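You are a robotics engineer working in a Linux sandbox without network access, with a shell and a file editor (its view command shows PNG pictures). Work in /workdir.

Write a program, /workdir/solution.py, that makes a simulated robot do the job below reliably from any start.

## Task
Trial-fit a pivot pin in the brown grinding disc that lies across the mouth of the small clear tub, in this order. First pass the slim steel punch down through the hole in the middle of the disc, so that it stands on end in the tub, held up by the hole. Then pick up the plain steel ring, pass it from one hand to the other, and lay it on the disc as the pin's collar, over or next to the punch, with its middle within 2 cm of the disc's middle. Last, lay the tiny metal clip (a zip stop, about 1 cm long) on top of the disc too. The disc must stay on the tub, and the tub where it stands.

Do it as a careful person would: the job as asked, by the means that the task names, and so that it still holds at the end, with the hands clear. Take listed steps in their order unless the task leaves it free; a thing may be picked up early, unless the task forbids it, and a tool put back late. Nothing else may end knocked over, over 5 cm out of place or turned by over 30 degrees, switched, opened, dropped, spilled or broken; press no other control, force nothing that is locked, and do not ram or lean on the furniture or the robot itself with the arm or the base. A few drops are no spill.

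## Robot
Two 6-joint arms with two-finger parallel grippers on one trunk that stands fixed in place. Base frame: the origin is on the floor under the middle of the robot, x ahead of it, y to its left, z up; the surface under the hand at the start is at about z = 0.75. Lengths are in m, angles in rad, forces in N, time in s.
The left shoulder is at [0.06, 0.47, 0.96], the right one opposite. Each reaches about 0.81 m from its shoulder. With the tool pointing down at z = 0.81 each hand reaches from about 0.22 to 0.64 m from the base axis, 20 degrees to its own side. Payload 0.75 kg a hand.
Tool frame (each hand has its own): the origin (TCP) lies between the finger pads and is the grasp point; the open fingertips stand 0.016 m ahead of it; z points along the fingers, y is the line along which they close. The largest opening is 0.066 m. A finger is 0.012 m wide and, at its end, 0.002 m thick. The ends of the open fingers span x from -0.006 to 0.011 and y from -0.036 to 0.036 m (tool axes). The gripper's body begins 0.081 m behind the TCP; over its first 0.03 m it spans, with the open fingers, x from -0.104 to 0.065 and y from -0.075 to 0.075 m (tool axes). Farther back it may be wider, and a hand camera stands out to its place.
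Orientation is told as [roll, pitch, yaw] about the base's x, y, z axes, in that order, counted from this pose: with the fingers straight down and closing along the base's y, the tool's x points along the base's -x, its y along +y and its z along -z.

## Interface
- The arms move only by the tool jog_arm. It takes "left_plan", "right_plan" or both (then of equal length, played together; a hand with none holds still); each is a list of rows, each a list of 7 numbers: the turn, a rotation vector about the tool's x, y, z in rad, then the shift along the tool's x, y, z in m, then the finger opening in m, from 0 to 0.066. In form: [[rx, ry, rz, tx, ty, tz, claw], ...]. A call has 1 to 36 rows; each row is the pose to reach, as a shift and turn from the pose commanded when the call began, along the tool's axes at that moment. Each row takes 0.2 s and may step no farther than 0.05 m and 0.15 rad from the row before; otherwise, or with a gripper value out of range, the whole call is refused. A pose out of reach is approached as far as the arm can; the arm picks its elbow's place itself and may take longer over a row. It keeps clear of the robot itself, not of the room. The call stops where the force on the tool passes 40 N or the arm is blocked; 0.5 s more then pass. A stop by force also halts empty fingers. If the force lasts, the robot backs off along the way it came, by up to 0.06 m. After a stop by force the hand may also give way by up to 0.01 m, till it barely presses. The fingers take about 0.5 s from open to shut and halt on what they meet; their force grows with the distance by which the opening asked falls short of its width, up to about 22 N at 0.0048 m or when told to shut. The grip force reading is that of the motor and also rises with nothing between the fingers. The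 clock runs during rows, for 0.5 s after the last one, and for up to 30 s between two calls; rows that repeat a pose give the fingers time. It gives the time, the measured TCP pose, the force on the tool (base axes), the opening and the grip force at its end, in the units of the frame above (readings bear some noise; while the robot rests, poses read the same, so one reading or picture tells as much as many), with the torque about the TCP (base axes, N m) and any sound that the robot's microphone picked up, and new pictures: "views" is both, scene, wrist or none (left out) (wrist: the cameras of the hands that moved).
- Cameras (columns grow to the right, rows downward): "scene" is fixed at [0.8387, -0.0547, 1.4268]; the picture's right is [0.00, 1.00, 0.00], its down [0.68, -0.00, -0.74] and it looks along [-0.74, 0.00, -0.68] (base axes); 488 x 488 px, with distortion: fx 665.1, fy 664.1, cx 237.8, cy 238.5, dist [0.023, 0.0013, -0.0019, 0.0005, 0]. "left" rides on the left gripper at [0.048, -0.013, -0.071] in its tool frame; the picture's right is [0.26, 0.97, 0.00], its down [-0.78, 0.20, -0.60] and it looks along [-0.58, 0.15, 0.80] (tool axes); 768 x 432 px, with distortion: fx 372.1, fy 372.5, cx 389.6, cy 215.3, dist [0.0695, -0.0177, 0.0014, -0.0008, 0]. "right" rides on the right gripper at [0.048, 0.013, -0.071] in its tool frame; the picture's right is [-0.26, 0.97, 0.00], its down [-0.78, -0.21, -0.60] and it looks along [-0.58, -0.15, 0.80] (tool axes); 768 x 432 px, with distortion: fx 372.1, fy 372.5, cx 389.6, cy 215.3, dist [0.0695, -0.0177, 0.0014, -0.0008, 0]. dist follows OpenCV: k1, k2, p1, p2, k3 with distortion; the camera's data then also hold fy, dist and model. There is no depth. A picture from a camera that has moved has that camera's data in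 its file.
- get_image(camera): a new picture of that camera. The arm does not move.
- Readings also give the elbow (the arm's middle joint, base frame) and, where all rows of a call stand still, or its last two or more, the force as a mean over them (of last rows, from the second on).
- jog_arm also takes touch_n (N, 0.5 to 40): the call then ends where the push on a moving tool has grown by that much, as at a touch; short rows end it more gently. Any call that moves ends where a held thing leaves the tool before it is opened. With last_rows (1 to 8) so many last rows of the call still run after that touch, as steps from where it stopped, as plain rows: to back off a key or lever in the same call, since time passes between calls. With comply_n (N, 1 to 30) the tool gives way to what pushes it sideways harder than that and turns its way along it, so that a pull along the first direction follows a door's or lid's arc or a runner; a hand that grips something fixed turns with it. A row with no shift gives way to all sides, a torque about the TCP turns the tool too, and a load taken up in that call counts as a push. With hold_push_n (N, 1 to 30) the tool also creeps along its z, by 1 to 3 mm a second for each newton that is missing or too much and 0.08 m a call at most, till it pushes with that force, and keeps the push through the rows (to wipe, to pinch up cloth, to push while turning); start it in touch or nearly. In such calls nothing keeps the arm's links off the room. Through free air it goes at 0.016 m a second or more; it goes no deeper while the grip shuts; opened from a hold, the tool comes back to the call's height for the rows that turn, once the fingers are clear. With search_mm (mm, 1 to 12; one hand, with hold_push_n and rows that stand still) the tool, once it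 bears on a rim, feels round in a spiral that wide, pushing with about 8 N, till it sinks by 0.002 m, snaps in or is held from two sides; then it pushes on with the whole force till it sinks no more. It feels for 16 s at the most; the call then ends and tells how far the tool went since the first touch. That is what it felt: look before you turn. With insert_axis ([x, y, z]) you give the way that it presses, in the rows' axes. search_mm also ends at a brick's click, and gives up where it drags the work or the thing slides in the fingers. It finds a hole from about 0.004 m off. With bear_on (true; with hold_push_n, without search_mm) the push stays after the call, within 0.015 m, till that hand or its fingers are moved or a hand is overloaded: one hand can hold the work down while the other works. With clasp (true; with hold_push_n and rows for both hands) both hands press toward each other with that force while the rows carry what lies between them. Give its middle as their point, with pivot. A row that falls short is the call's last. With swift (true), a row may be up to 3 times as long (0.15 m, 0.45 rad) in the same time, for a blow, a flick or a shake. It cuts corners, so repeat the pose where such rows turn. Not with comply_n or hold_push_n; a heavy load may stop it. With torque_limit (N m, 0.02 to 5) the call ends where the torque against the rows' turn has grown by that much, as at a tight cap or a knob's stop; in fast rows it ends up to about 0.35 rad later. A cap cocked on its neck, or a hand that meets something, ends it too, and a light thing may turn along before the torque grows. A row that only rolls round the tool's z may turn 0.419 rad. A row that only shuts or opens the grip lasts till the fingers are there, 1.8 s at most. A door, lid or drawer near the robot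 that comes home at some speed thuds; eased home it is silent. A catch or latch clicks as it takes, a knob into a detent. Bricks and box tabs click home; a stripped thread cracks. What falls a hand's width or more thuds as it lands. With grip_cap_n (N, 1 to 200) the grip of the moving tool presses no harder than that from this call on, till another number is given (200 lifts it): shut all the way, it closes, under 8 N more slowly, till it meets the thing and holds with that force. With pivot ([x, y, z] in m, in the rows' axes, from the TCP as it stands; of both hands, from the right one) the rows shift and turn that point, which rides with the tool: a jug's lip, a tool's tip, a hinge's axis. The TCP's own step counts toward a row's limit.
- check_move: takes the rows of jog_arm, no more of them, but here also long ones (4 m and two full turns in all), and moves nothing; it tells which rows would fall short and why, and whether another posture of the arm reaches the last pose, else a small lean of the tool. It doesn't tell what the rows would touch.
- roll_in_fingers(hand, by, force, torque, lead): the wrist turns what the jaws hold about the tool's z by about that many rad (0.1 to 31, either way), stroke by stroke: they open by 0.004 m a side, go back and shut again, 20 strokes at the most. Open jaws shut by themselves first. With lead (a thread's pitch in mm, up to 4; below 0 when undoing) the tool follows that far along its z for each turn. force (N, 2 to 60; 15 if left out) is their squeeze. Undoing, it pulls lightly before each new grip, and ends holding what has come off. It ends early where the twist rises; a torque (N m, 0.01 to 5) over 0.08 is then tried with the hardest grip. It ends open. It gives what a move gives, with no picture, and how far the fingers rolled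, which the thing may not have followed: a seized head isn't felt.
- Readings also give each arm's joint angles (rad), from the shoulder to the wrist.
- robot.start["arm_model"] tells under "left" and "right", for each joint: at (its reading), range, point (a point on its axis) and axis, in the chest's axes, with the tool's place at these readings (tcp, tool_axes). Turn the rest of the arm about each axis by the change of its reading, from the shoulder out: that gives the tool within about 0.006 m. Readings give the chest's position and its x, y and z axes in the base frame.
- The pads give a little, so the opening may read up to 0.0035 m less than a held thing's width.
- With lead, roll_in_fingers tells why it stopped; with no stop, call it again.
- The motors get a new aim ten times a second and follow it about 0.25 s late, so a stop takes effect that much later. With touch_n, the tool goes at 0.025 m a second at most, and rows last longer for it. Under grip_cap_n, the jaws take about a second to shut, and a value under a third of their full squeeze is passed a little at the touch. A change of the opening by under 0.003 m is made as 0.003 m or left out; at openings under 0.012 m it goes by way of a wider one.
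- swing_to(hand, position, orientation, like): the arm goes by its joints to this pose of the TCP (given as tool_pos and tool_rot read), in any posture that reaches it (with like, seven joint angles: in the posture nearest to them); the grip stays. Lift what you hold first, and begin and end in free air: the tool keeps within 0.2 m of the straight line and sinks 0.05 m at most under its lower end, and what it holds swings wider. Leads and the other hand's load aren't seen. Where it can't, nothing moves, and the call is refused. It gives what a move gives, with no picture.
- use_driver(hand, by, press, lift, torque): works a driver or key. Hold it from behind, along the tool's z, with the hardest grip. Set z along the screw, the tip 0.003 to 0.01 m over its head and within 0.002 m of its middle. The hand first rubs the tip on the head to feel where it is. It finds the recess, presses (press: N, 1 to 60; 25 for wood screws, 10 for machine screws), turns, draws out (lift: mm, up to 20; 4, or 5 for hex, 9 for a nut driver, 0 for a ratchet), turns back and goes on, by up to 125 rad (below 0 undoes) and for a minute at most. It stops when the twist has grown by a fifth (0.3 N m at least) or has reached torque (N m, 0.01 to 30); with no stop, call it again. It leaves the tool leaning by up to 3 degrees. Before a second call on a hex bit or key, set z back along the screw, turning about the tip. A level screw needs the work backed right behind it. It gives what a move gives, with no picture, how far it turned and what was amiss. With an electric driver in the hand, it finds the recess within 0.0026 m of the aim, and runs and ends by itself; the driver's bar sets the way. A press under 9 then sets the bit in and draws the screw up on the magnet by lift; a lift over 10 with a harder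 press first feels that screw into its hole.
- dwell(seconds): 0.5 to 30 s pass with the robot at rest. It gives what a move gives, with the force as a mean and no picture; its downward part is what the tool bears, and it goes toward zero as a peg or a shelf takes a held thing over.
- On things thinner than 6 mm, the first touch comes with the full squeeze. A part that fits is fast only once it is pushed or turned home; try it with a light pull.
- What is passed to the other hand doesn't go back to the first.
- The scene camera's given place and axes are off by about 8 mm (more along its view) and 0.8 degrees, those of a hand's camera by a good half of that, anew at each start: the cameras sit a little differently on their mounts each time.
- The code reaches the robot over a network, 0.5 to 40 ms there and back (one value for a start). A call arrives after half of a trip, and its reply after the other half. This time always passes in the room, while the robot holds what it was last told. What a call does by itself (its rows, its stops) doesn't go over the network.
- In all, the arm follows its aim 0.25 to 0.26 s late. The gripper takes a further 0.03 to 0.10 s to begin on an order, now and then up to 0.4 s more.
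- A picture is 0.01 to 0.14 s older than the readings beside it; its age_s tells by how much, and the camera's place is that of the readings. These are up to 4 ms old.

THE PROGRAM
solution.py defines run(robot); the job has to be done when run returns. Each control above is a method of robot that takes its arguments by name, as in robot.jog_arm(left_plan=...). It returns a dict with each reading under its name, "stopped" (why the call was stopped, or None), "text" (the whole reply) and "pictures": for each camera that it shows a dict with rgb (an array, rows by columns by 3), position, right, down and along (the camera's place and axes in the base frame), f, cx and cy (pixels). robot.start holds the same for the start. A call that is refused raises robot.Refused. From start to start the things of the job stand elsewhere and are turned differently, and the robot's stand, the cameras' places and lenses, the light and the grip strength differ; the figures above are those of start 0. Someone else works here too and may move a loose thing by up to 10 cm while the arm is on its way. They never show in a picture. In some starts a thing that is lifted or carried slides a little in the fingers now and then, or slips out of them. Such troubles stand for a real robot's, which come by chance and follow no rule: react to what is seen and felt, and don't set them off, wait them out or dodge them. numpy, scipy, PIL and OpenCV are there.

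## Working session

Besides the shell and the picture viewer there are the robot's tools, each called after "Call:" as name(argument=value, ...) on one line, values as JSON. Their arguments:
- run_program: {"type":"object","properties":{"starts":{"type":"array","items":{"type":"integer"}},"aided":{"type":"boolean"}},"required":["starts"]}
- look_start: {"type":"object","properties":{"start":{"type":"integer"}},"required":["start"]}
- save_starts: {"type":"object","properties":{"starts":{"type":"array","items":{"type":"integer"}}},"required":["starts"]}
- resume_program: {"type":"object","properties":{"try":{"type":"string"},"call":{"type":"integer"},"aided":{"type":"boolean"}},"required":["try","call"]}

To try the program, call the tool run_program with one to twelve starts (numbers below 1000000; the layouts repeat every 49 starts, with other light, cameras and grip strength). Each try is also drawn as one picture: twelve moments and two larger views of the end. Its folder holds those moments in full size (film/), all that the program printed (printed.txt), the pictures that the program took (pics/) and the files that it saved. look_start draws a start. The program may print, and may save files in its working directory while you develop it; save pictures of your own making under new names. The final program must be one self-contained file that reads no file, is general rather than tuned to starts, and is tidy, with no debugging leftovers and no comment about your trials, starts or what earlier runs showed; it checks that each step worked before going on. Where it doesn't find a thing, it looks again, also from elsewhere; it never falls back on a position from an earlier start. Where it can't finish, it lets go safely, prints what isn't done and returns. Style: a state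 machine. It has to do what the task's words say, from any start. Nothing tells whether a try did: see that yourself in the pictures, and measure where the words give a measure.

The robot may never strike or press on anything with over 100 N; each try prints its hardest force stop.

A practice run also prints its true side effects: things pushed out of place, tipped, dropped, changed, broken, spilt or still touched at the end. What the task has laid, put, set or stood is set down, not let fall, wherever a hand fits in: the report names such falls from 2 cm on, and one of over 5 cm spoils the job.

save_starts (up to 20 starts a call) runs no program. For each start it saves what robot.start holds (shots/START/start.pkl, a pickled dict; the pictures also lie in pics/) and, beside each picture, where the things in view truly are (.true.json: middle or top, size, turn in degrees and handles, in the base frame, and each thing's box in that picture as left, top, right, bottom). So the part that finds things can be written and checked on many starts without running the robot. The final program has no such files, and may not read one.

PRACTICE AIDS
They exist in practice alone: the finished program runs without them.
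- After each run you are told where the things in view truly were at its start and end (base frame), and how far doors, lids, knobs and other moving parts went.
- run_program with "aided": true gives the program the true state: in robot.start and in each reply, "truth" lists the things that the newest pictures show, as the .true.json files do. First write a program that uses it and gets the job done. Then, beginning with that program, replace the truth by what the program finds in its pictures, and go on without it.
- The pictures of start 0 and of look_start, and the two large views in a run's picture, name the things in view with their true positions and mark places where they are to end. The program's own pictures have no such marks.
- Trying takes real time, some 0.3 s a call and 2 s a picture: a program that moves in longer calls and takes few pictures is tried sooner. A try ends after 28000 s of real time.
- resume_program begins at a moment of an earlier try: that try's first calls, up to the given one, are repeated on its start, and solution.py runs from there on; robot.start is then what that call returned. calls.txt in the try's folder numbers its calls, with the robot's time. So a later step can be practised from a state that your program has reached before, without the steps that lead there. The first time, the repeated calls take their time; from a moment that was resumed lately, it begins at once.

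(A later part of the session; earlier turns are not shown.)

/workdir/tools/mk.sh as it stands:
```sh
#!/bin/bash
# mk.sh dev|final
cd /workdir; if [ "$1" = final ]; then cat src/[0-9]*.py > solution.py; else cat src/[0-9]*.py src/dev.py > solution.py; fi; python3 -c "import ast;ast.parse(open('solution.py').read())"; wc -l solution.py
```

```bash
cd /workdir; cat src/40_eyes.py; cat src/dev.py
```

```text
# --------------------------------------------------------------------------
# Looking

LOW, STEEP = 0.5, 1.0  # slopes of the line of sight
FAINT, CLEAR = 0.4, 0.55  # scores that are worth a closer look, and that settle the matter


class Eyes:
    """Finds the disc and the things, always in fresh pictures."""

    def __init__(self, robot, room):
        self.robot, self.room = robot, room
        self.scene_shift = np.zeros(3)
        self.last_seen = {}
        self.doubts = []  # places where a thing seemed to lie but was not found or not caught

    def look(self, arm, target, away, slope, earlier=()):
        if not self.room.other(arm).held:
            self.room.park(self.room.other(arm))
        self.room.travel(arm, self.room.vantage(arm, target, away, slope, earlier))
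        return arm.look()

    def disc_from_afar(self):
        """Roughly where the scene camera sees the disc, or None."""
        scene = View(self.robot.get_image(camera="scene")["pictures"]["scene"])
        middle = spot_disc(scene, np.array([0.45, 0.0, 0.0]), 0.3)
        return None if middle is None else middle + self.scene_shift

    def locate_disc(self):
        """Finds the disc anew, with the scene camera or else from high above."""
        middle, views = self.disc_from_afar(), []
        while middle is None:
            if len(views) == 4:
                raise Setback("the disc is not to be seen")
            views.append(self.look(self.room.arms[len(views) // 2], self.room.disc, 0.35, STEEP, views))
            middle = spot_disc(views[-1], self.room.disc, 0.3)
        self.room.disc = middle

    def mount_camera(self, arm):
        """Measures where the camera sits, by the fingers in its pictures."""
        views = [View(self.robot.start["pictures"][arm.name])]
        for aside in (0, 0.1, -0.1, 0.05):
            self.room.travel(arm, shifted(arm.real.end(arm.parked), aside * Y + abs(aside) * X))
            views.append(arm.look())
            camera = find_fingers(views)
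            if camera is not None:
                arm.camera = camera
                return
        raise Setback(f"the {arm.name} camera does not show the fingers")

    def outlooks(self, arm, count):
        """Turns of the hand, with distances, that show the disc from postures unlike each other."""
        room, outlooks, postures = self.room, [], []
        for yaw, lean, roll, away in room.chance.uniform([-1.3, -0.3, -2.9, 0.16], [1.3, 1.35, 2.9, 0.22], (2500, 4)):
            axes = tool_axes(arm.outward(room.disc) + yaw, lean, roll)
            tip = arm.facing(axes, room.disc, away)
            q = arm.posture(tip) if len(outlooks) < 100 and (tip @ arm.camera)[2, 2] < -0.6 else None
            if q is not None and q[2] > 1.0 and abs(q[3]) < 1.9 and room.leeway(arm, tip) > 0.05:
                outlooks.append((axes, away))
                postures.append(q * [3, 3, 2, 1, 1.5, 0.6])
        if len(outlooks) < count:
            raise Setback(f"the disc is too far from the {arm.name} arm")
        postures = np.array(postures)
        chosen = [np.linalg.norm(postures - postures.mean(0), axis=1).argmin()]
        while len(chosen) < count:
            chosen.append(cdist(postures, postures[chosen]).min(1).argmax())
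        return [outlooks[i] for i in chosen[:1] + sorted(chosen[1:], key=lambda i: postures[i, 5])]

    def calibrate_arms(self):
        """Looks at the disc from many postures and fits the arms' links to what was seen."""
        room, sightings, guess = self.room, [], self.room.disc
        for arm in room.arms:
            arm.real = Chain(arm.design)
        for arm in room.arms:
            for axes, away in self.outlooks(arm, 7):
                tip = arm.facing(axes, room.disc, away)
                if arm.posture(tip) is None:
                    continue
                room.travel(arm, tip)
                view = arm.look()
                frame = find_disc(view, room.disc, tilt=0.1)
                if frame is not None:
                    sightings.append((arm, view.q, inverse(view.pose) @ frame))
                    room.disc = calibrate(room.arms, sightings, guess)
            room.park(arm)
        for arm in room.arms:
            misses = [np.linalg.norm((arm.real.end(q) @ arm.camera @ seen)[:3, 3] - room.disc)
                      for looker, q, seen in sightings if looker is arm]
            if len(misses) < 4 or max(misses) > 0.003:
                raise Setback(f"the {arm.name} arm's sightings of the disc do not agree")
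        middle = self.disc_from_afar()
        if middle is not None:
            if apart(middle, guess) > 0.008:
                raise Setback("the tub has been moved")
            self.scene_shift += room.disc - middle

    def study_disc(self, arm, slope, rise=0.0):
        """Two views of the disc from different sides, made to agree on where it is."""
        room, views = self.room, []
        for _ in range(6):
            view = self.look(arm, room.disc + rise * Z, 0.17, slope, views)
            frame = find_disc(view, room.disc)
            if frame is None:
                middle = self.disc_from_afar()
                if middle is not None and apart(middle, room.disc) > 0.015:
                    room.disc = middle
                continue
            if not views or np.linalg.norm(frame[:3, 3] - room.disc) > 0.007:
                room.disc, views = frame[:3, 3], []
            view.pose = shifted(view.pose, room.disc - frame[:3, 3])
            views.append(view.read())
            if len(views) == 2:
                return views
        raise Setback("the disc is not to be seen well")

    def punch_head(self, views):
        """Where the top of the standing punch is from the disc's middle, by low views, or None."""
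        upright = pose(self.room.disc + PUNCH_PROUD * Z, axes_along(X, -Z))
        frame, score = HEAD.refine(views, upright, [0.001, 0.01, 0.01, 0, 0.22, 0.22], 4000, trust=0.02)
        return frame[:3, 3] - self.room.disc if score > 0.22 else None

    def on_disc(self, shape, views):
        """The frame of a thing that lies on the disc, by steep views, or None."""
        disc = self.room.disc
        if shape is RING:
            level = pose(disc + (BUSH_RISE + RING_WIRE) * Z)
            frame, score = RING.refine([view.read() for view in views], level,
                                       [0.035, 0.035, 0.0015, 0.15, 0.15, 0], 8000, trust=0.01)
            return frame if score > 0.35 else None
        found = [frame for view in views for frame, _ in shape.candidates(view, disc, 0.005, 2)]
        frame, score = max((shape.refine(views, frame, [0.002, 0.002, 0.001, 0, 0, 0.1], 300) for frame in found),
                           key=lambda fit: fit[1])
        return frame if score > CLEAR and apart(frame[:3, 3], disc) < DISC_RADIUS else None

    def on_table(self, view):
        """Prepares a view for finding things on the table, and notes if the tub has been moved."""
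        room = self.room
        frame = find_disc(view, room.disc)
        if frame is not None and apart(frame[:3, 3], room.disc) > 0.007:
            room.disc = frame[:3, 3]
        rim = room.disc + TUB_RADIUS * heading(np.arange(0, 2 * np.pi, 0.3))
        view.mask(np.vstack([rim, (rim - room.disc) * 0.85 + [*room.disc[:2], TABLE]]))
        view.mask(box_points([0.0, -0.7, TABLE], [PLATFORM_EDGE[0], 0.7, PLATFORM_EDGE[1]], 0.04))
        return view

    def confirm(self, shape, near):
        """The frame of a thing that lies on the table about there, by two close looks, or None."""
        arm, near, views = self.room.nearest(near), np.r_[near[:2], TABLE], []
        for _ in range(2):
            views.append(self.on_table(self.look(arm, near, 0.17, STEEP - 0.1, views)))
        best, least = None, CLEAR
        for found in [frame for view in views for frame, _ in shape.candidates(view, near, 0.02, 1)]:
            for frame in (found, found @ pose(axes=turn(np.pi * Z))):
                fits = [shape.refine([view], frame, [0.005, 0.005, 0, 0, 0, 0.1], 600) for view in views]
                score = np.mean([fit[1] for fit in fits])
                if score > least:
                    best, least = max(fits, key=lambda fit: fit[1])[0], score
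        return best

    def search(self, shape, side):
        """Looks over the table until the thing is found: where it was last seen, then on that side, then all over."""
        room = self.room
        cells = level_grid(np.array([0.5, 0.0, TABLE]), 0.5, 0.02)
        reach = np.min([apart(cells, arm.shoulder) for arm in room.arms], axis=0)
        chances = np.where((cells[..., 1] - room.disc[1]) * side > 0, 1.0, 0.1)
        chances *= np.where(np.abs(cells[..., 1]) < 0.37, 1, 0.2) * np.where(reach < 0.68, 1, 0.3)
        if shape in self.last_seen:
            chances += 30 * np.exp(-(apart(cells, self.last_seen[shape]) / 0.1) ** 2)
            if apart(self.last_seen[shape], room.disc) < TUB_RADIUS + 0.03:
                frame = self.on_disc(shape, self.study_disc(room.nearest(room.disc), STEEP))
                if frame is not None:
                    return frame
        chances *= (cells[..., 0] > 0.25) & (np.abs(cells[..., 1] - room.home[1]) < 0.48) & (reach < 0.75)
        chances *= apart(cells, room.disc) > TUB_RADIUS
        views = []
        for _ in range(20):
            target = cells.reshape(-1, 3)[(blur(chances, 3) * (chances > 0)).argmax()]
            views.append(self.on_table(self.look(room.nearest(target), target, 0.26, STEEP, views[-1:])))
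            for frame, score in shape.candidates(views[-1], target, 0.16, 4):
                doubted = sum(apart(frame[:3, 3], place) < 0.015 for place in self.doubts)
                if score > FAINT + 0.2 * doubted and frame[0, 3] > 0.21:
                    found = self.confirm(shape, frame[:3, 3])
                    if found is not None:
                        self.last_seen[shape] = found[:3, 3]
                        return found
                    self.doubts.append(frame[:3, 3])
            shown = views[-1].sees(cells[..., None, :] + 0.015 * heading(np.arange(4) * np.pi / 2)) == 1
            near = (np.linalg.norm(cells - views[-1].eye, axis=-1) < 0.36) & (apart(cells, target) < 0.18)
            chances *= np.where(shown & near, 0.1, np.where(apart(cells, target) < 0.05, 0.7, 1))
        self.doubts.clear()
        raise Lost(f"the {shape.name} is not to be found")


import pickle as _pickle, traceback as _tb, time as _time, sys as _sys, builtins as _bi
np.set_printoptions(suppress=True, linewidth=200, precision=2)
def mm(v): return np.round(np.asarray(v) * 1e3, 1)
def twist_text(t): return f'{mm(t[:3])} {np.round(np.degrees(t[3:]), 1)}'
TRUE = {'punch': 'steel punch', 'head of the punch': 'steel punch', 'ring': 'steel ring', 'clip': 'zip stop'}
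class Recorder:
    def __init__(s, robot):
        s._r = robot; s.start = robot.start; s.Refused = robot.Refused; s.log = []; s.truth = {}; s.marks = []; s.t = 0; s.job = None; s.old = None, None
        s._truth(robot.start); s.f = open('trace.txt', 'w'); s.last_truth = {}
    def _truth(s, r):
        if r.get('truth'):
            s.last_truth = {t['name']: t for t in r['truth']}
            for n, t in s.last_truth.items():
                old = s.truth.get(n)
                if old and n in ('steel punch', 'steel ring', 'zip stop', 'grinding disc', 'small lidded tub') and hasattr(s, 'f') and np.linalg.norm(np.subtract(old['centre'], t['centre'])) > 0.0015 and t['centre'][2] < .807:
                    s.say('TRUTH', n, old['centre'], '->', t['centre'], t.get('yaw'), t.get('tilt'))
            s.truth.update(s.last_truth)
    def say(s, *a): _bi.print(f'{len(s.log):3d} {s.t:5.0f}', *a, file=s.f, flush=True)
    def __getattr__(s, name):
        def call(**kw):
            try: r = getattr(s._r, name)(**kw)
            except s.Refused as e:
                s.log.append((name, kw, str(e))); raise
            s.log.append((name, kw, r)); s.t = r.get('time', s.t); s._truth(r)
            if name == 'jog_arm': s.in_hand(r)
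            return r
        return call
    def in_hand(s, r):
        job = s.job; arm = job and job.holder
        if not arm or TRUE[arm.held.name] not in s.last_truth or 'grinding disc' not in s.truth: return
        arm.readings.update(r); t = s.last_truth[TRUE[arm.held.name]]
        p = carry(inverse(arm.tip), t['centre'] + np.r_[job.room.disc[:2] - s.truth['grinding disc']['centre'][:2], 0])
        old = s.old
        if old[0] != (arm.name, arm.held) or np.linalg.norm(old[1] - p) > .0022:
            s.say('  in hand', arm.held.name, mm(p), 'believed', mm(arm.hold[:3, 3]), 'open', mm(arm.opening)); s.old = (arm.name, arm.held), p
    def save(s): _pickle.dump(dict(start=s.start, log=s.log, marks=s.marks), open('log.pkl', 'wb'))
REC = None
def print(*a):
    REC.say('==', *a)
    if 'setback' in a[0] or 'done' in a[0]: _bi.print(f'[{len(REC.log)}]', *a)
def _callers():
    f, out = _sys._getframe(2), []
    while f:
        n = f.f_code.co_name
        if n == 'step': break
        if n[0] not in '<_' and n != 'look': out.append(n)
        f = f.f_back
    return out[::-1]
_look = Arm.look
def _marked_look(self):
    v = _look(self)
    REC.marks.append(dict(call=len(REC.log) - 1, arm=self.name, pose=v.pose, tip=self.tip, q=v.q, opening=v.opening, hold=self.hold,
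                          truth=dict(REC.last_truth), tag='/'.join(_callers())))
    return v
Arm.look = _marked_look
_refine = Shape.refine
def _traced_refine(self, views, frame, spread, count, trust=0.0):
    f, s = _refine(self, views, frame, spread, count, trust)
    c = _callers()
    if 'candidates' not in c and c[-1] != 'confirm' and (c[-1] != 'on_disc' or self is RING or s > .4):
        t = REC.truth.get(TRUE[self.name])
        REC.say(' ', c[-1], self.name, '%.2f' % s, 'at', mm(f[:3, 3]), 'moved', twist_text(gap(np.eye(4), inverse(frame) @ f)), '' if t is None else f"err {mm(f[:3, 3] - t['centre'])}")
    return f, s
Shape.refine = _traced_refine
_cand = Shape.candidates
def _traced_cand(self, view, middle, half, count):
    r = _cand(self, view, middle, half, count); t = REC.truth.get(TRUE[self.name])
    if _callers()[-1] in ('search', 'put_down'):
        REC.say('  cands', self.name, mm(middle[:2]), [f"{s:.2f}{'*' if t and apart(f[:3, 3], t['centre']) < .012 else ''}" for f, s in r])
    return r
Shape.candidates = _traced_cand
_confirm = Eyes.confirm
def _traced_confirm(self, shape, near):
    f = _confirm(self, shape, near); t = REC.truth.get(TRUE[shape.name])
    REC.say('  confirm', shape.name, mm(near[:2]), None if f is None else (mm(f[:3, 3]), 'yaw %.0f' % np.degrees(bearing(f[:3, 0]))), '' if t is None or f is None else f"err {mm(f[:3, 3] - t['centre'])} true yaw {t.get('yaw')}")
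    return f
Eyes.confirm = _traced_confirm
PATIENCE = 30
REVERSE = False
_fetch = Job.fetch
def _dev_fetch(self, shape, arms, side):
    if REVERSE and shape is RING and len(arms) == 2:
        if not hasattr(self, 'moved'):
            _fetch(self, shape, {self.arms[0]: 0}, side); self.moved = True; arm = self.holder
            place = self.room.disc * [1, 1, 0] + [0.02, -0.11, TABLE]
            goal = cheapest([(0, resting(arm, turn(y * Z) @ levelled(arm, Z), place)) for y in np.arange(0, 6.3, .3)], lambda t: arm.strain(t, shifted(t, HOVER * Z)) + self.room.crowding(t, .03))
            self.room.travel(arm, shifted(goal, HOVER * Z)); arm.lower(goal, .004); self.release(HOVER * Z)
        arms = {self.arms[0]: 30, self.arms[1]: 0}
    return _fetch(self, shape, arms, side)
Job.fetch = _dev_fetch
_find_disc = find_disc
def find_disc(view, near, tilt=0.02):
    f = _find_disc(view, near, tilt); c = _callers()[-1]
    if c != 'on_table' and (c != 'calibrate_arms' or f is None) or (c == 'on_table' and f is not None and apart(f[:3, 3], near) > .005):
        t = REC.truth.get('grinding disc')
        REC.say('  disc', c, view.arm.name, None if f is None else (mm(f[:3, 3] - near), '' if t is None else mm(f[:3, 3] - np.r_[t['centre'][:2], DISC_TOP])), 'slope %.2f' % np.arcsin(-unit(near - view.eye)[2]))
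    return f
_settle, _lower, _grip, _best = Arm.settle, Arm.lower, Arm.grip, Job.best_grasp
def _traced_settle(self, goal, *a, **k):
    _settle(self, goal, *a, **k); REC.say('  settle', self.name, twist_text(gap(goal, self.tip)), 'q', self.q)
def _traced_lower(self, goal, *a, **k):
    r = _lower(self, goal, *a, **k); REC.say('  lower', self.name, twist_text(gap(goal, self.tip)), self.readings[self.name + '_wrist_force']); return r
def _traced_grip(self, width, *a, **k):
    before = self.tip; _grip(self, width, *a, **k)
    if width == 0: REC.say('  shut', self.name, mm(self.opening), 'tip', mm(self.tip[:3, 3]), 'drift', mm(gap(before, self.tip)[:3]))
def _traced_best(self, shape, frame, arms):
    arm, tip, o = _best(self, shape, frame, arms); REC.say('  grasp', arm.name, 'z', tip[:3, 2], 'x', tip[:3, 0], 'open', o, 'strain %.2f crowd %.2f' % (arm.strain(tip), self.room.crowding(tip, o))); return arm, tip, o
Arm.settle, Arm.lower, Arm.grip, Job.best_grasp = _traced_settle, _traced_lower, _traced_grip, _traced_best
def run(robot):
    global REC
    REC = Recorder(robot); t0 = _time.process_time()
    try: REC.job = Job(REC); REC.job.run()
    except Exception as e: _bi.print('CRASH', repr(e)); REC.say(_tb.format_exc())
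    finally:
        _bi.print('calls', len(REC.log), 'looks', len(REC.marks), 'time', REC.t, 'cpu %.0f' % (_time.process_time() - t0)); REC.save()
```

```bash
cd /workdir; cat src/50_job.py
```

```text
# --------------------------------------------------------------------------
# Grips

def low_grasp(point, height, yaw, lean):
    """The tip pose that has a finger corner on the surface and a point that high above it well within the pads."""
    slant = abs(lean)
    behind = height * np.tan(slant + (0.2 if lean > 0 else 0.35))
    ahead = min(height / max(np.tan(slant), 1e-6), 0.0098 / np.cos(slant) + height * np.tan(0.27 - slant))
    forward = heading(yaw) * (1 if lean > 0 else -1)
    corner = point - height * Z - (ahead - behind) / 2 * forward
    end = pose(corner + 0.0049 * (np.cos(slant) * forward + np.sin(slant) * Z), tool_axes(yaw, lean))
    return end @ pose(-PAD_AHEAD * Z)


def grasps(shape, frame):
    """Ways to take a lying thing, as (cost, tip pose, opening before the grip)."""
    middle, along, leans = frame[:3, 3], bearing(frame[:3, 0]), np.radians(np.arange(-36, 41, 4))
    if shape is PUNCH:
        # Held under its head with the fingers slanting toward its tip, it can be stood upright.
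        neck = carry(frame, (0.007 - PUNCH_LENGTH / 2) * X)
        for lean, skew in itertools.product(np.radians([12, 16, 20, 25, 30]), (0, -0.2, 0.2)):
            yield 3 * abs(skew) + abs(lean - 0.38), low_grasp(neck, shape.height, along + np.pi + skew, -lean), 0.024
        for lean, way in itertools.product(leans, (0, np.pi)):
            yield 4 + abs(lean), low_grasp(middle, shape.height, along + way, lean), 0.024
    elif shape is RING:
        for lean, yaw in itertools.product(leans, np.arange(0, 2 * np.pi, np.pi / 10)):
            for opening in (0.038, 0.03):
                yield 2 * abs(lean) + 50 * (0.038 - opening), low_grasp(middle, shape.height, yaw, lean), opening
    else:
        for lean, quarter in itertools.product(leans, range(4)):
            tip = low_grasp(middle, 0.0018, along + quarter * np.pi / 2, lean)
            for opening in (0.022, 0.016):
                yield 2 * abs(lean) + quarter % 2 + 80 * (0.022 - opening), tip, opening


def levelled(arm, axis):
    """The hand's present axes, turned the short way until an axis of what it holds points down."""
    now = arm.tip[:3, :3] @ arm.hold[:3, :3] @ axis
    across = np.cross(now, -Z)
    return turn(across * np.arccos(np.clip(-now[2], -1, 1)) / max(np.linalg.norm(across), 1e-9)) @ arm.tip[:3, :3]


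def resting(arm, axes, place):
    """The tip pose, turned as given, that has the held thing over a place and nothing lower than it."""
    middle, lowest = axes @ arm.hold[:3, 3], (arm.front() @ axes[2]).min() - 0.002
    return pose(place - [middle[0], middle[1], lowest], axes)


# --------------------------------------------------------------------------
# The job

HOVER = 0.07  # above the table, before and after a grip
PATIENCE = 56  # in states


class Job:
    """The state machine. Each state is a method that returns the next state."""

    def __init__(self, robot):
        readings = dict(robot.start)
        self.robot = robot
        self.arms = [Arm(robot, readings, name) for name in ("left", "right")]
        self.room = Room(self.arms)
        self.eyes = Eyes(robot, self.room)
        self.calibrated = False
        self.receiver = None  # the hand that the ring was passed to
        self.head = self.ring = np.zeros(3)  # from the disc's middle
        self.undone = [PUNCH, RING, CLIP]
        self.tries_in_hand = 0
        self.patience = PATIENCE

    def run(self):
        state = self.prepare
        while state and self.patience > 0:
            state = self.step(state)
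        if state:
            for state in (self.recover, self.put_down) * 2 + (self.recover, self.finish):
                if self.holder or state != self.put_down:
                    self.step(state)
        print("not done: " + ", ".join(shape.name for shape in self.undone) if self.undone else "all done")

    def step(self, state):
        print(state.__name__.replace("_", " "))
        self.patience -= 1
        try:
            return state()
        except (Setback, self.robot.Refused) as trouble:
            print("setback:", trouble)
            self.patience -= getattr(trouble, "weight", 1) - 1
            return self.recover

    @property
    def holder(self):
        return next((arm for arm in self.arms if arm.held), None)

    # States

    def prepare(self):
        for arm in self.arms:
            arm.anchor(arm.parked)
        for arm in self.arms:
            self.eyes.mount_camera(arm)
        self.eyes.locate_disc()
        self.room.home = self.room.disc
        self.eyes.calibrate_arms()
        self.calibrated = True
        return self.fetch_punch

    def fetch_punch(self):
        self.fetch(PUNCH, {arm: 0 for arm in self.arms}, side=1)
        return self.fit_punch if self.punch_goal() is not None else self.put_down

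    def fit_punch(self):
        arm = self.holder
        goal = self.line_up(self.punch_goal, (0.056, 0.049), [0.012, 0.006, 0.012, 0, 0.35, 0.06])
        if arm.lower(shifted(goal, 0.034 * Z), 0.003) > 0.005:
            raise Setback("the punch has missed the hole")
        arm.settle(shifted(goal, 0.032 * Z), 0.003)
        if arm.lower(goal, 0.003) > 0.008:
            raise Setback("the punch does not go down")
        self.room.top = DISC_TOP + PUNCH_PROUD
        self.release(0.045 * Z - 0.02 * goal[:3, 2])
        return self.inspect

    def fetch_ring(self):
        givers = {arm: 8 * self.slant(self.room.other(arm)) for arm in self.arms}
        self.fetch(RING, {self.receiver: 0} if self.receiver else givers, side=1)
        return self.lay_ring if self.receiver else self.pass_ring

    def pass_ring(self):
        giver = self.holder
        taker = self.room.other(giver)
        offer, grip = self.meeting(giver, taker)
        self.room.travel(giver, offer)
        giver.relax()
        ring, views = giver.tip @ giver.hold, []
        self.room.travel(taker, shifted(ring @ grip, 0.06 * ring[:3, 2]), 0.015)
        for back, aside in ((0.06, 0.025), (0.03, -0.015)):
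            taker.glide(shifted(ring @ grip @ pose(aside * X), back * ring[:3, 2]))
            views.append(taker.look().read())
        giver.check_grip()
        ring, score = RING.refine(views, giver.tip @ giver.hold, [0.007, 0.006, 0.006, 0.05, 0.4, 0], 6000, trust=0.06)
        if score < 0.15:
            raise Setback("the ring does not show in the hand")
        giver.hold = inverse(giver.tip) @ ring
        taker.grip(0.04)
        for back, pace in ((0.012, 0.006), (0.0, 0.003)):
            ring = giver.tip @ giver.hold
            taker.settle(shifted(ring @ grip, back * ring[:3, 2]), pace)
        taker.relax()
        taker.squeeze = RING.squeeze
        taker.grip(0, 6)
        if not taker.fits(RING):
            raise Setback("the other hand has not caught the ring")
        taker.held, taker.hold, self.receiver = RING, inverse(taker.tip) @ ring @ pose(axes=turn(np.pi * X)), taker
        taker.hold[1, 3] = 0
        giver.let_go()
        giver.glide(shifted(giver.tip, -0.05 * ring[:3, 2]), 0.006)
        giver.grip(WIDE_OPEN)
        taker.check_grip()
        self.tries_in_hand = 0
        return self.lay_ring

    def lay_ring(self):
        arm = self.holder
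        goal = self.line_up(self.ring_goal, (0.028, 0.009), [0.007, 0.007, 0.007, 0.35, 0.35, 0])
        if arm.lower(goal, 0.002) > 0.006:
            raise Setback("the ring does not go down")
        self.release(0.04 * Z)
        return self.inspect

    def fetch_clip(self):
        self.fetch(CLIP, {arm: 4 * self.slant(arm) for arm in self.arms}, side=-1)
        return self.lay_clip

    def lay_clip(self):
        arm, room = self.holder, self.room
        goal, disc = self.clip_goal(), room.disc
        room.travel(arm, arm.facing(goal[:3, :3], disc, 0.19))
        frame = find_disc(arm.look(), disc)
        if frame is None or apart(frame[:3, 3], disc) > 0.007:
            self.eyes.locate_disc()
            raise Setback("the disc is not where it was")
        room.disc = frame[:3, 3]
        goal = shifted(goal, room.disc - disc)
        room.travel(arm, shifted(goal, 0.04 * Z), 0.015)
        arm.settle(shifted(goal, 0.008 * Z), 0.005)
        arm.check_grip()
        arm.lower(goal, 0.002)
        self.release(0.04 * Z, 0.008)
        return self.inspect

    def inspect(self):
        """Sees what is on the disc as it should be, and goes on with the first thing that is not."""
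        arm, eyes = self.room.nearest(self.room.disc), self.eyes
        self.undone = [PUNCH, RING, CLIP]
        head = eyes.punch_head(eyes.study_disc(arm, LOW, 0.01))
        if head is None:
            return self.fetch_punch
        self.head, self.room.top = head, DISC_TOP + PUNCH_PROUD
        self.undone.remove(PUNCH)
        if not self.receiver:
            return self.fetch_ring
        views = eyes.study_disc(arm, STEEP + 0.1)
        ring = eyes.on_disc(RING, views)
        if ring is None or apart(ring[:3, 3], self.room.disc) > 0.018:
            return self.fetch_ring
        self.ring = ring[:3, 3] - self.room.disc
        self.undone.remove(RING)
        if CLIP not in eyes.last_seen or eyes.on_disc(CLIP, views) is None:
            return self.fetch_clip
        self.undone.remove(CLIP)
        return self.finish

    def recover(self):
        """Gets both hands clear, then goes on with what is still well held or takes stock."""
        for arm in self.arms:
            if arm.held:
                arm.grip(0, 3)
                if arm.opening < 0.001:
                    self.eyes.last_seen[arm.held], arm.held = arm.tip[:3, 3], None
            if not arm.held and arm.claw == 0:
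                arm.let_go()
        for arm in sorted(self.arms, key=lambda arm: arm is self.holder):
            self.room.withdraw(arm)
        arm = self.holder
        if arm is None:
            return self.inspect if self.calibrated else self.prepare
        self.tries_in_hand += 1
        if not arm.fits(arm.held) or self.tries_in_hand > 1:
            return self.put_down
        return {PUNCH: self.fit_punch, RING: self.lay_ring if self.receiver else self.pass_ring,
                CLIP: self.lay_clip}[arm.held]

    def put_down(self):
        """Lays what is held on a free place of the table, so that it can be taken better."""
        arm, room = self.holder, self.room
        middle = np.r_[(arm.shoulder + 0.47 * heading(arm.outward(room.disc) + 0.33 * arm.side))[:2], TABLE]
        view = self.eyes.on_table(self.eyes.look(arm, middle, 0.26, STEEP))
        others = [frame[:3, 3] for shape in self.undone if shape is not arm.held
                  for frame, score in shape.candidates(view, middle, 0.12, 2) if score > FAINT]
        flat = levelled(arm, Z)
        options = []
        for place in level_grid(middle, 0.08, 0.02).reshape(-1, 3):
            free = min([room.distance(place[None])[0]] + [apart(place, other) for other in others])
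            unseen = 1 - view.sees(place + 0.035 * heading(np.arange(8) * np.pi / 4))
            cost = (5 * apart(place, middle) + 60 * max(0.07 - free, 0) + 2 * unseen
                    + 20 * max(WELL_ON_TABLE - place[0], 0))
            options.append((cost + 10, resting(arm, tool_axes(arm.outward(place)), place)))
            for yaw in np.arange(0, 2 * np.pi, np.pi / 8):
                tip = resting(arm, turn(yaw * Z) @ flat, place)
                along = (tip @ arm.hold)[:3, 0] @ heading(arm.outward(place))
                options.append((cost + 2 * abs(along) * (arm.held is PUNCH), tip))
        goal = cheapest(options, lambda tip: arm.strain(tip, shifted(tip, HOVER * Z)) + room.crowding(tip, 0.03))
        if goal is None:
            raise Setback("there is no free place on the table")
        room.travel(arm, shifted(goal, (HOVER + 0.01) * Z))
        for height in (0.05, 0.04, 0.03, 0.02, 0.01, 0.0):
            if arm.lower(shifted(goal, height * Z), 0.004) > 0.005:
                break
        arm.relax()
        self.release(HOVER * Z)
        return self.inspect

    def finish(self):
        for arm in self.arms:
            self.room.park(arm)

    # Steps that the states share

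    def fetch(self, shape, arms, side):
        """Finds a thing, makes sure from just above it that it still lies there, and picks it up.

        `arms` tells which arms may do so, and what speaks against each.
        """
        room, eyes, unsure = self.room, self.eyes, None
        for _ in range(5):
            frame = eyes.search(shape, side)
            arm, tip, opening = self.best_grasp(shape, frame, arms)
            room.travel(arm, shifted(tip, HOVER * Z))
            view, disc = arm.look(), room.disc
            if frame[2, 3] < DISC_TOP - 0.01:
                eyes.on_table(view)
            seen, score = shape.refine([view.read(frame[:3, 3])], frame, [0.006, 0.006, 0, 0, 0, 0.1], 1500, 0.03)
            if score > FAINT and room.disc is disc:
                tip, frame = shifted(tip, seen[:3, 3] - frame[:3, 3]), seen
                break
            if unsure is not None and apart(unsure, frame[:3, 3]) < 0.005:
                break
            unsure = frame[:3, 3]
        else:
            raise Setback(f"the {shape.name} does not stay in view")
        eyes.doubts.append(frame[:3, 3])
        arm.grip(opening)
        arm.settle(shifted(tip, 0.009 * Z), 0.008)
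        for depth in (0.0025, 0.005):
            if arm.lower(shifted(tip, -depth * Z), 0.002) > 0.0012:
                break
        if arm.tip[2, 3] > tip[2, 3] + 0.0055:
            raise Setback("the fingers have come down on something")
        arm.relax()
        arm.squeeze = shape.squeeze
        arm.grip(0, 6)
        if not arm.fits(shape):
            raise Setback(f"the fingers have not caught the {shape.name}: they read {arm.opening:.4f} m")
        along = tip[:3, 0] if tip[:3, 0] @ frame[:3, 0] > 0 else -tip[:3, 0]  # the fingers square it up
        arm.held, arm.hold = shape, inverse(arm.tip) @ pose(frame[:3, 3], axes_along(-Z, along))
        arm.hold[1, 3] = 0
        eyes.doubts.clear()
        self.tries_in_hand = 0
        room.withdraw(arm)
        arm.check_grip()

    def best_grasp(self, shape, frame, arms):
        def surcharge(choice):
            arm, tip, opening = choice
            return arm.strain(tip, shifted(tip, HOVER * Z)) + self.room.crowding(tip, opening)

        choice = cheapest([(cost + arms[arm], (arm, tip, opening)) for cost, tip, opening in grasps(shape, frame)
                           for arm in arms], surcharge)
        if choice is None:
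            raise Setback(f"no hand can get at the {shape.name}")
        return choice

    def release(self, retreat, widen=0.014):
        arm = self.holder
        self.eyes.last_seen[arm.held] = arm.tip[:3, 3]
        arm.let_go(widen)
        arm.glide(shifted(arm.tip, retreat), 0.005, free=False)
        self.room.withdraw(arm)

    def line_up(self, plan, heights, spread):
        """Brings the held thing close over its place, corrected by what the other hand sees. Returns the goal."""
        arm, room, (hover, close) = self.holder, self.room, heights
        for _ in range(3):
            goal = plan()
            if goal is None:
                break
            room.travel(arm, shifted(goal, (hover + 0.015) * Z), 0.02)
            arm.settle(shifted(goal, hover * Z), 0.005, within=0.002)
            arm.relax()
            views = self.eyes.study_disc(room.other(arm), LOW, 0.03)
            arm.check_grip()
            frame, score = arm.held.refine(views, arm.tip @ arm.hold, spread, 8000, trust=0.04)
            if score < 0.15:
                raise Setback(f"the {arm.held.name} does not show in the hand")
            arm.hold = inverse(arm.tip) @ frame
            if arm.held is RING:
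                head = self.eyes.punch_head(views)
                self.head = self.head if head is None else head
            goal = plan(turns=[0.0])
            if goal is not None and np.linalg.norm(gap(arm.tip, shifted(goal, hover * Z)) * [1, 1, 1, .06, .06, .06]) < 0.018:
                arm.settle(shifted(goal, hover * Z), 0.005)
                arm.settle(shifted(goal, close * Z), 0.003)
                return goal
        raise Setback(f"the {arm.held.name} cannot be lined up as it is held")

    def punch_goal(self, turns=np.arange(-np.pi, np.pi, 0.1)):
        """The pose that holds the punch upright in the hole, its tip just above the tub's floor, or None."""
        arm, options = self.holder, []
        middle = self.room.disc + (PUNCH_PROUD + 0.005 - PUNCH_LENGTH / 2) * Z
        for yaw in turns:
            axes = turn(yaw * Z) @ levelled(arm, X)
            tip = pose(middle - axes @ arm.hold[:3, 3], axes)
            lacking = self.room.disc[2] + 0.005 - carry(tip, finger_points(0.022))[:, 2].min()
            if lacking < 0.01:
                options.append((0.05 * abs(yaw), shifted(tip, max(lacking, 0) * Z)))
        return cheapest(options, lambda tip: arm.strain(tip, shifted(tip, 0.07 * Z)) + self.room.crowding(tip))

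    def ring_goal(self, turns=np.arange(-np.pi, np.pi, 0.2)):
        """The pose that holds the ring about level round the punch's head, just above the bush, or None."""
        arm, options = self.holder, []
        place = self.room.disc + [*self.head[:2], BUSH_RISE + 0.001]
        outward = np.cross(heading(arm.outward(place)), Z)
        watched = heading(self.room.other(arm).outward(place))
        for yaw, lean in itertools.product(turns, (0, 0.1, 0.2, 0.3, 0.45)):
            axes = turn(lean * outward) @ turn(yaw * Z) @ levelled(arm, Z)
            options.append((0.05 * abs(yaw) + 5 * lean + abs(axes[:, 1] @ watched), resting(arm, axes, place)))
        return cheapest(options, lambda tip: arm.strain(tip, shifted(tip, 0.045 * Z)) + self.room.crowding(tip))

    def clip_goal(self):
        """The pose that holds the clip just above the disc, clear of the ring and the punch."""
        arm, room, options = self.holder, self.room, []
        flat, outward = levelled(arm, Z), np.cross(heading(arm.outward(room.disc)), Z)
        angles = np.arange(-np.pi, np.pi, np.pi / 6)
        for where, yaw, lean in itertools.product(heading(angles), angles, (0, 0.15, 0.3, 0.45, 0.6, 0.8)):
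            tip = resting(arm, turn(lean * outward) @ turn(yaw * Z) @ flat, room.disc + 0.029 * where + 0.001 * Z)
            options.append((2 * lean + 0.05 * abs(yaw) + 40 * (0.02 + where @ self.ring), tip))
        goal = cheapest(options, lambda tip: room.crowding(tip, arm.opening + 0.008) + arm.strain(
            tip, shifted(tip, 0.04 * Z), arm.facing(tip[:3, :3], room.disc, 0.19)))
        if goal is None:
            raise Setback("the clip cannot be laid as it is held")
        return goal

    def slant(self, arm):
        """How far the fingers should lean for the arm to reach over the disc."""
        disc = self.room.disc
        return min(np.radians(np.arange(64, -1, -4)),
                   key=lambda lean: 2 * lean + arm.strain(pose(disc, tool_axes(arm.outward(disc), lean))))

    def meeting(self, giver, taker):
        """Where the ring is offered, and the taker's tip pose in the ring's frame.

        The hands meet face to face with their fingers crossed, low, and where the taker could
        pick the ring up again. The taker comes at the slant with which it will reach over the disc.
        """
        room, lean, options = self.room, self.slant(taker), []
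        for x, y, z, yaw, pitch, roll in room.chance.uniform([0.36, -0.2, 0.87, -0.9, -0.4, -np.pi],
                                                             [0.58, 0.2, 0.95, 0.9, 0.4, np.pi], (1500, 6)):
            ring = pose([x, y, z], tool_axes(yaw - giver.side * np.pi / 2, np.pi / 2 + pitch, roll))
            cost = (10 * (z - 0.87) + 10 * max(0.1 - apart([x, y], room.disc), 0)
                    + 10 * max(apart([x, y], taker.shoulder) - 0.6, 0) + 15 * max(WELL_ON_TABLE - x, 0))
            for way in (1, -1):
                grip = pose(axes=turn(np.pi * X) @ turn(way * np.pi / 2 * Z) @ turn(-lean * Y)) @ pose(0.007 * Z)
                options.append((cost, (ring @ inverse(giver.hold), grip)))

        def surcharge(choice):
            offer, grip = choice
            ring = offer @ giver.hold
            tips = [ring @ grip, shifted(ring @ grip @ pose(0.025 * X), 0.06 * ring[:3, 2])]
            points = np.vstack([carry(tip, np.vstack([HAND_BODY, finger_points(0.04)])) for tip in tips + [offer]])
            if min(room.distance(points).min(), points[:, 2].min() - TABLE, room.from_store(points) + 0.02) < 0.025:
                return np.inf
            return giver.strain(offer) + taker.strain(*tips)

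        choice = cheapest(options, surcharge)
        if choice is None:
            raise Setback("the hands find no place to meet")
        return choice


def run(robot):
    Job(robot).run()
```

```bash
cd /workdir; tools/mk.sh dev
```

```text
1716 solution.py
```

Call:
run_program(starts=[0,1,2,8,9,10,11,12], aided=true)

```text
start 0: the program ran to its end; ended at 503 s after 189 calls; force stops 0; side effects: none; picture: runs/016_start0/film.png
truly, at the start (base frame, m): steel punch middle [0.304, 0.108, 0.754], turned 30.0 degrees; small lidded tub middle [0.383, -0.06, 0.774], turned -90.0 degrees; steel ring middle [0.415, 0.11, 0.752], turned -171.0 degrees; grinding disc middle [0.383, -0.06, 0.8], turned -90.0 degrees; zip stop middle [0.414, -0.269, 0.751], turned 134.0 degrees; lid middle [0.453, -0.48, 0.847], turned -90.0 degrees; left lid clip middle [0.613, -0.338, 0.798], turned to -0.0 degrees (shut 0.0, open 100.0); parts jar middle [0.453, -0.48, 0.797], turned -90.0 degrees; lid middle [0.303, -0.47, 0.758], turned -90.0 degrees; lid middle [0.613, -0.425, 0.809], turned -90.0 degrees; clip-lid box middle [0.613, -0.425, 0.78], turned -90.0 degrees
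truly, at the end (base frame, m): steel punch middle [0.383, -0.062, 0.786], turned -67.0 degrees; small lidded tub middle [0.383, -0.06, 0.774], turned -90.0 degrees; steel ring middle [0.385, -0.066, 0.804], turned -148.0 degrees; grinding disc middle [0.383, -0.06, 0.8], turned -90.0 degrees; zip stop middle [0.367, -0.034, 0.803], turned 131.0 degrees; lid middle [0.453, -0.48, 0.847], turned -90.0 degrees; lid middle [0.303, -0.47, 0.758], turned -90.0 degrees; parts jar middle [0.453, -0.48, 0.797], turned -90.0 degrees; lid middle [0.613, -0.425, 0.809], turned -90.0 degrees; left lid clip middle [0.613, -0.338, 0.798], turned to -0.0 degrees (shut 0.0, open 100.0); right lid clip middle [0.613, -0.512, 0.798], turned to -0.0 degrees (shut 0.0, open 100.0); clip-lid box middle [0.613, -0.425, 0.78], turned -90.0 degrees
truly, parts that move: left lid clip turns from 0 (shut) to 100 (open) degrees: -0 at the start, -0 to -0 on the way, -0 at the end; right lid clip turns from 0 (shut) to 100 (open) degrees: -0 at the start, -0 to -0 on the way, -0 at the end
[189] all done
calls 189 looks 45 time 503.1 cpu 41

start 1: the program ran to its end; ended at 749 s after 258 calls; force stops 0; side effects: none; picture: runs/016_start1/film.png
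truly, at the start (base frame, m): steel punch middle [0.384, 0.03, 0.754], turned -131.0 degrees; small lidded tub middle [0.366, -0.11, 0.774], turned -90.0 degrees; steel ring middle [0.473, 0.102, 0.752], turned 119.0 degrees; grinding disc middle [0.366, -0.11, 0.8], turned -90.0 degrees; zip stop middle [0.464, -0.238, 0.751], turned 156.0 degrees; lid middle [0.436, -0.53, 0.847], turned -90.0 degrees; left lid clip middle [0.596, -0.388, 0.798], turned to -0.0 degrees (shut 0.0, open 100.0); parts jar middle [0.436, -0.53, 0.797], turned -90.0 degrees; lid middle [0.286, -0.52, 0.758], turned -90.0 degrees; lid middle [0.596, -0.475, 0.809], turned -90.0 degrees
truly, at the end (base frame, m): steel punch middle [0.368, -0.109, 0.786], turned 15.0 degrees; small lidded tub middle [0.366, -0.11, 0.774], turned -90.0 degrees; steel ring middle [0.366, -0.115, 0.811], turned 149.0 degrees; grinding disc middle [0.367, -0.109, 0.8], turned -90.0 degrees; zip stop middle [0.464, -0.238, 0.751], turned 156.0 degrees; lid middle [0.436, -0.53, 0.847], turned -90.0 degrees; lid middle [0.286, -0.52, 0.758], turned -90.0 degrees; parts jar middle [0.436, -0.53, 0.797], turned -90.0 degrees; lid middle [0.596, -0.475, 0.809], turned -90.0 degrees; left lid clip middle [0.596, -0.388, 0.798], turned to -0.0 degrees (shut 0.0, open 100.0); clip-lid box middle [0.596, -0.475, 0.78], turned -90.0 degrees; right lid clip middle [0.596, -0.562, 0.798], turned to -0.0 degrees (shut 0.0, open 100.0)
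truly, parts that move: left lid clip turns from 0 (shut) to 100 (open) degrees: -0 at the start, -0 to -0 on the way, -0 at the end; right lid clip turns from 0 (shut) to 100 (open) degrees: -0 at the start, -0 to -0 on the way, -0 at the end
[60] setback: the left arm was stopped: stopped in row 7 (left hand): the held thing left the tool; the commanded pose is now the measured one
[158] setback: the right arm was stopped: stopped in row 26 (right hand): the held thing left the tool; the commanded pose is now the measured one
[189] setback: the right arm was stopped: stopped in row 14 (right hand): the held thing left the tool; the commanded pose is now the measured one
[257] setback: the ring is not to be found
[258] not done: ring, clip
calls 258 looks 69 time 748.9 cpu 64

start 2: the program ran to its end; ended at 849 s after 252 calls; force stops 0; side effects: steel ring was dropped, not set down; picture: runs/016_start2/film.png
truly, at the start (base frame, m): steel punch middle [0.437, 0.186, 0.754], turned 81.0 degrees; small lidded tub middle [0.499, -0.06, 0.774], turned -90.0 degrees; steel ring middle [0.598, 0.246, 0.752], turned -72.0 degrees; grinding disc middle [0.499, -0.06, 0.8], turned -90.0 degrees; zip stop middle [0.508, -0.221, 0.751], turned -122.0 degrees; lid middle [0.419, -0.47, 0.758], turned -90.0 degrees
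truly, at the end (base frame, m): steel punch middle [0.498, -0.062, 0.786], turned -122.0 degrees; small lidded tub middle [0.499, -0.06, 0.774], turned -90.0 degrees; steel ring middle [0.465, -0.096, 0.752], turned 7.0 degrees; grinding disc middle [0.499, -0.06, 0.8], turned -90.0 degrees; zip stop middle [0.508, -0.221, 0.751], turned -122.0 degrees; lid middle [0.419, -0.47, 0.758], turned -90.0 degrees; lid middle [0.569, -0.48, 0.847], turned -90.0 degrees; parts jar middle [0.569, -0.48, 0.797], turned -90.0 degrees
truly, parts that move: left lid clip turns from 0 (shut) to 100 (open) degrees: -0 at the start, -0 to -0 on the way, -0 at the end
[109] setback: the left arm was stopped: stopped in row 6 (left hand): the held thing left the tool; the commanded pose is now the measured one
[180] setback: the ring is not to be found
[251] setback: the ring is not to be found
[252] not done: ring, clip
calls 252 looks 81 time 849.3 cpu 78

start 8: the program ran to its end; ended at 630 s after 210 calls; force stops 0; side effects: steel ring was dropped, not set down; picture: runs/016_start8/film.png
truly, at the start (base frame, m): steel punch middle [0.483, 0.165, 0.754], turned 177.0 degrees; small lidded tub middle [0.418, -0.06, 0.774], turned -90.0 degrees; steel ring middle [0.571, 0.17, 0.752], turned -139.0 degrees; grinding disc middle [0.418, -0.06, 0.8], turned -90.0 degrees; zip stop middle [0.51, -0.358, 0.751], turned -132.0 degrees; lid middle [0.488, -0.48, 0.847], turned -90.0 degrees; lid middle [0.338, -0.47, 0.758], turned -90.0 degrees; parts jar middle [0.488, -0.48, 0.797], turned -90.0 degrees; left lid clip middle [0.648, -0.338, 0.798], turned to -0.0 degrees (shut 0.0, open 100.0); lid middle [0.648, -0.425, 0.809], turned -90.0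 degrees; clip-lid box middle [0.648, -0.425, 0.78], turned -90.0 degrees
truly, at the end (base frame, m): steel punch middle [0.418, -0.058, 0.786], turned 61.0 degrees; small lidded tub middle [0.418, -0.06, 0.774], turned -90.0 degrees; steel ring middle [0.464, -0.097, 0.752], turned -5.0 degrees; grinding disc middle [0.418, -0.06, 0.8], turned -90.0 degrees; zip stop middle [0.51, -0.358, 0.751], turned -132.0 degrees; lid middle [0.488, -0.48, 0.847], turned -90.0 degrees; lid middle [0.338, -0.47, 0.758], turned -90.0 degrees; parts jar middle [0.488, -0.48, 0.797], turned -90.0 degrees; lid middle [0.648, -0.425, 0.809], turned -90.0 degrees; left lid clip middle [0.648, -0.338, 0.798], turned to -0.0 degrees (shut 0.0, open 100.0); clip-lid box middle [0.648, -0.425, 0.78], turned -90.0 degrees; right lid clip middle [0.648, -0.512, 0.798], turned to -0.0 degrees (shut 0.0, open 100.0)
truly, parts that move: left lid clip turns from 0 (shut) to 100 (open) degrees: -0 at the start, -0 to -0 on the way, -0 at the end; right lid clip turns from 0 (shut) to 100 (open) degrees: -0 at the start, -0 to -0 on the way, -0 at the end
[100] setback: the left arm was stopped: stopped in row 20 (left hand): the held thing left the tool; the commanded pose is now the measured one
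[122] setback: no hand can get at the ring
[140] setback: no hand can get at the ring
[203] setback: the ring is not to be found
[210] not done: ring, clip
calls 210 looks 74 time 629.6 cpu 74

start 9: the program ran to its end; ended at 700 s after 241 calls; force stops 0; side effects: none; picture: runs/016_start9/film.png
truly, at the start (base frame, m): steel punch middle [0.465, 0.161, 0.754], turned -27.0 degrees; small lidded tub middle [0.511, -0.06, 0.774], turned -90.0 degrees; steel ring middle [0.571, 0.231, 0.752], turned -53.0 degrees; grinding disc middle [0.511, -0.06, 0.8], turned -90.0 degrees; zip stop middle [0.67, -0.26, 0.751], turned -13.0 degrees
truly, at the end (base frame, m): steel punch middle [0.51, -0.058, 0.786], turned 101.0 degrees; small lidded tub middle [0.511, -0.06, 0.774], turned -90.0 degrees; steel ring middle [0.511, -0.054, 0.804], turned -124.0 degrees; grinding disc middle [0.511, -0.06, 0.8], turned -90.0 degrees; zip stop middle [0.512, -0.089, 0.803], turned 77.0 degrees; lid middle [0.431, -0.47, 0.758], turned -90.0 degrees; lid middle [0.581, -0.48, 0.847], turned -90.0 degrees; parts jar middle [0.581, -0.48, 0.797], turned -90.0 degrees
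truly, parts that move: left lid clip turns from 0 (shut) to 100 (open) degrees: -0 at the start, -0 to -0 on the way, -0 at the end; right lid clip turns from 0 (shut) to 100 (open) degrees: -0 at the start, -0 to -0 on the way, -0 at the end; stapler arm turns from 0 (shut) to 9 (open) degrees: -0 at the start, -0 to -0 on the way, -0 at the end
[221] setback: the disc is not where it was
[241] all done
calls 241 looks 58 time 700.5 cpu 52

start 10: the program ran to its end; ended at 672 s after 252 calls; force stops 0; side effects: none; picture: runs/016_start10/film.png
truly, at the start (base frame, m): steel punch middle [0.48, 0.126, 0.754], turned 20.0 degrees; small lidded tub middle [0.449, -0.01, 0.774], turned -90.0 degrees; steel ring middle [0.559, 0.236, 0.752], turned -68.0 degrees; grinding disc middle [0.449, -0.01, 0.8], turned -90.0 degrees; zip stop middle [0.35, -0.157, 0.751], turned 67.0 degrees; lid middle [0.369, -0.42, 0.758], turned -90.0 degrees; lid middle [0.519, -0.43, 0.847], turned -90.0 degrees; parts jar middle [0.519, -0.43, 0.797], turned -90.0 degrees; left lid clip middle [0.679, -0.288, 0.798], turned to -0.0 degrees (shut 0.0, open 100.0); open gusset bag middle [0.74, -0.06, 0.778]
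truly, at the end (base frame, m): steel punch middle [0.449, -0.008, 0.786], turned 60.0 degrees; small lidded tub middle [0.449, -0.01, 0.774], turned -90.0 degrees; steel ring middle [0.45, -0.006, 0.804], turned 77.0 degrees; grinding disc middle [0.449, -0.01, 0.8], turned -90.0 degrees; zip stop middle [0.435, -0.036, 0.803], turned 49.0 degrees; lid middle [0.519, -0.43, 0.847], turned -90.0 degrees; lid middle [0.369, -0.42, 0.758], turned -90.0 degrees; parts jar middle [0.519, -0.43, 0.797], turned -90.0 degrees; lid middle [0.679, -0.375, 0.809], turned -90.0 degrees; right lid clip middle [0.679, -0.462, 0.798], turned to -0.0 degrees (shut 0.0, open 100.0); clip-lid box middle [0.679, -0.375, 0.78], turned -90.0 degrees; left lid clip middle [0.679, -0.288, 0.798], turned to -0.0 degrees (shut 0.0, open 100.0)
truly, parts that move: left lid clip turns from 0 (shut) to 100 (open) degrees: -0 at the start, -0 to -0 on the way, -0 at the end; right lid clip turns from 0 (shut) to 100 (open) degrees: -0 at the start, -0 to -0 on the way, -0 at the end
[206] setback: the fingers have not caught the clip: they read 0.0000 m
[252] all done
calls 252 looks 61 time 671.7 cpu 52

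start 11: the program ran to its end; ended at 532 s after 190 calls; force stops 0; side effects: none; picture: runs/016_start11/film.png
truly, at the start (base frame, m): steel punch middle [0.36, 0.063, 0.754], turned -66.0 degrees; small lidded tub middle [0.448, -0.06, 0.774], turned -90.0 degrees; steel ring middle [0.515, 0.096, 0.752], turned -147.0 degrees; grinding disc middle [0.448, -0.06, 0.8], turned -90.0 degrees; zip stop middle [0.573, -0.309, 0.751], turned -1.0 degrees; lid middle [0.518, -0.48, 0.847], turned -90.0 degrees; lid middle [0.368, -0.47, 0.758], turned -90.0 degrees
truly, at the end (base frame, m): steel punch middle [0.448, -0.063, 0.786], turned -82.0 degrees; small lidded tub middle [0.448, -0.06, 0.774], turned -90.0 degrees; steel ring middle [0.447, -0.064, 0.804], turned 147.0 degrees; grinding disc middle [0.448, -0.06, 0.8], turned -90.0 degrees; zip stop middle [0.418, -0.06, 0.803], turned -1.0 degrees; lid middle [0.518, -0.48, 0.847], turned -90.0 degrees; lid middle [0.368, -0.47, 0.758], turned -90.0 degrees; parts jar middle [0.518, -0.48, 0.797], turned -90.0 degrees; lid middle [0.678, -0.425, 0.809], turned -90.0 degrees; left lid clip middle [0.678, -0.338, 0.798], turned to -0.0 degrees (shut 0.0, open 100.0)
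truly, parts that move: left lid clip turns from 0 (shut) to 100 (open) degrees: -0 at the start, -0 to -0 on the way, -0 at the end; stapler arm turns from 0 (shut) to 9 (open) degrees: -0 at the start, -0 to -0 on the way, -0 at the end
[190] all done
calls 190 looks 45 time 532.5 cpu 40

start 12: the program ran to its end; ended at 514 s after 186 calls; force stops 0; side effects: none; picture: runs/016_start12/film.png
truly, at the start (base frame, m): steel punch middle [0.416, 0.164, 0.754], turned -97.0 degrees; small lidded tub middle [0.41, -0.092, 0.774], turned -90.0 degrees; steel ring middle [0.466, 0.071, 0.752], turned 38.0 degrees; grinding disc middle [0.41, -0.092, 0.8], turned -90.0 degrees; zip stop middle [0.35, -0.249, 0.751], turned -162.0 degrees; lid middle [0.48, -0.512, 0.847], turned -90.0 degrees; lid middle [0.33, -0.502, 0.758], turned -90.0 degrees; left lid clip middle [0.64, -0.37, 0.798], turned to -0.0 degrees (shut 0.0, open 100.0); parts jar middle [0.48, -0.512, 0.797], turned -90.0 degrees
truly, at the end (base frame, m): steel punch middle [0.41, -0.089, 0.786], turned 103.0 degrees; small lidded tub middle [0.41, -0.092, 0.774], turned -90.0 degrees; steel ring middle [0.41, -0.09, 0.804], turned 134.0 degrees; grinding disc middle [0.41, -0.092, 0.8], turned -90.0 degrees; zip stop middle [0.435, -0.106, 0.803], turned 138.0 degrees; lid middle [0.48, -0.512, 0.847], turned -90.0 degrees; lid middle [0.33, -0.502, 0.758], turned -90.0 degrees; parts jar middle [0.48, -0.512, 0.797], turned -90.0 degrees; lid middle [0.64, -0.457, 0.809], turned -90.0 degrees; left lid clip middle [0.64, -0.37, 0.798], turned to -0.0 degrees (shut 0.0, open 100.0); clip-lid box middle [0.64, -0.457, 0.78], turned -90.0 degrees; right lid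 clip middle [0.64, -0.544, 0.798], turned to -0.0 degrees (shut 0.0, open 100.0)
truly, parts that move: left lid clip turns from 0 (shut) to 100 (open) degrees: -0 at the start, -0 to -0 on the way, -0 at the end; right lid clip turns from 0 (shut) to 100 (open) degrees: -0 at the start, -0 to -0 on the way, -0 at the end
[186] all done
calls 186 looks 50 time 514.0 cpu 43
```

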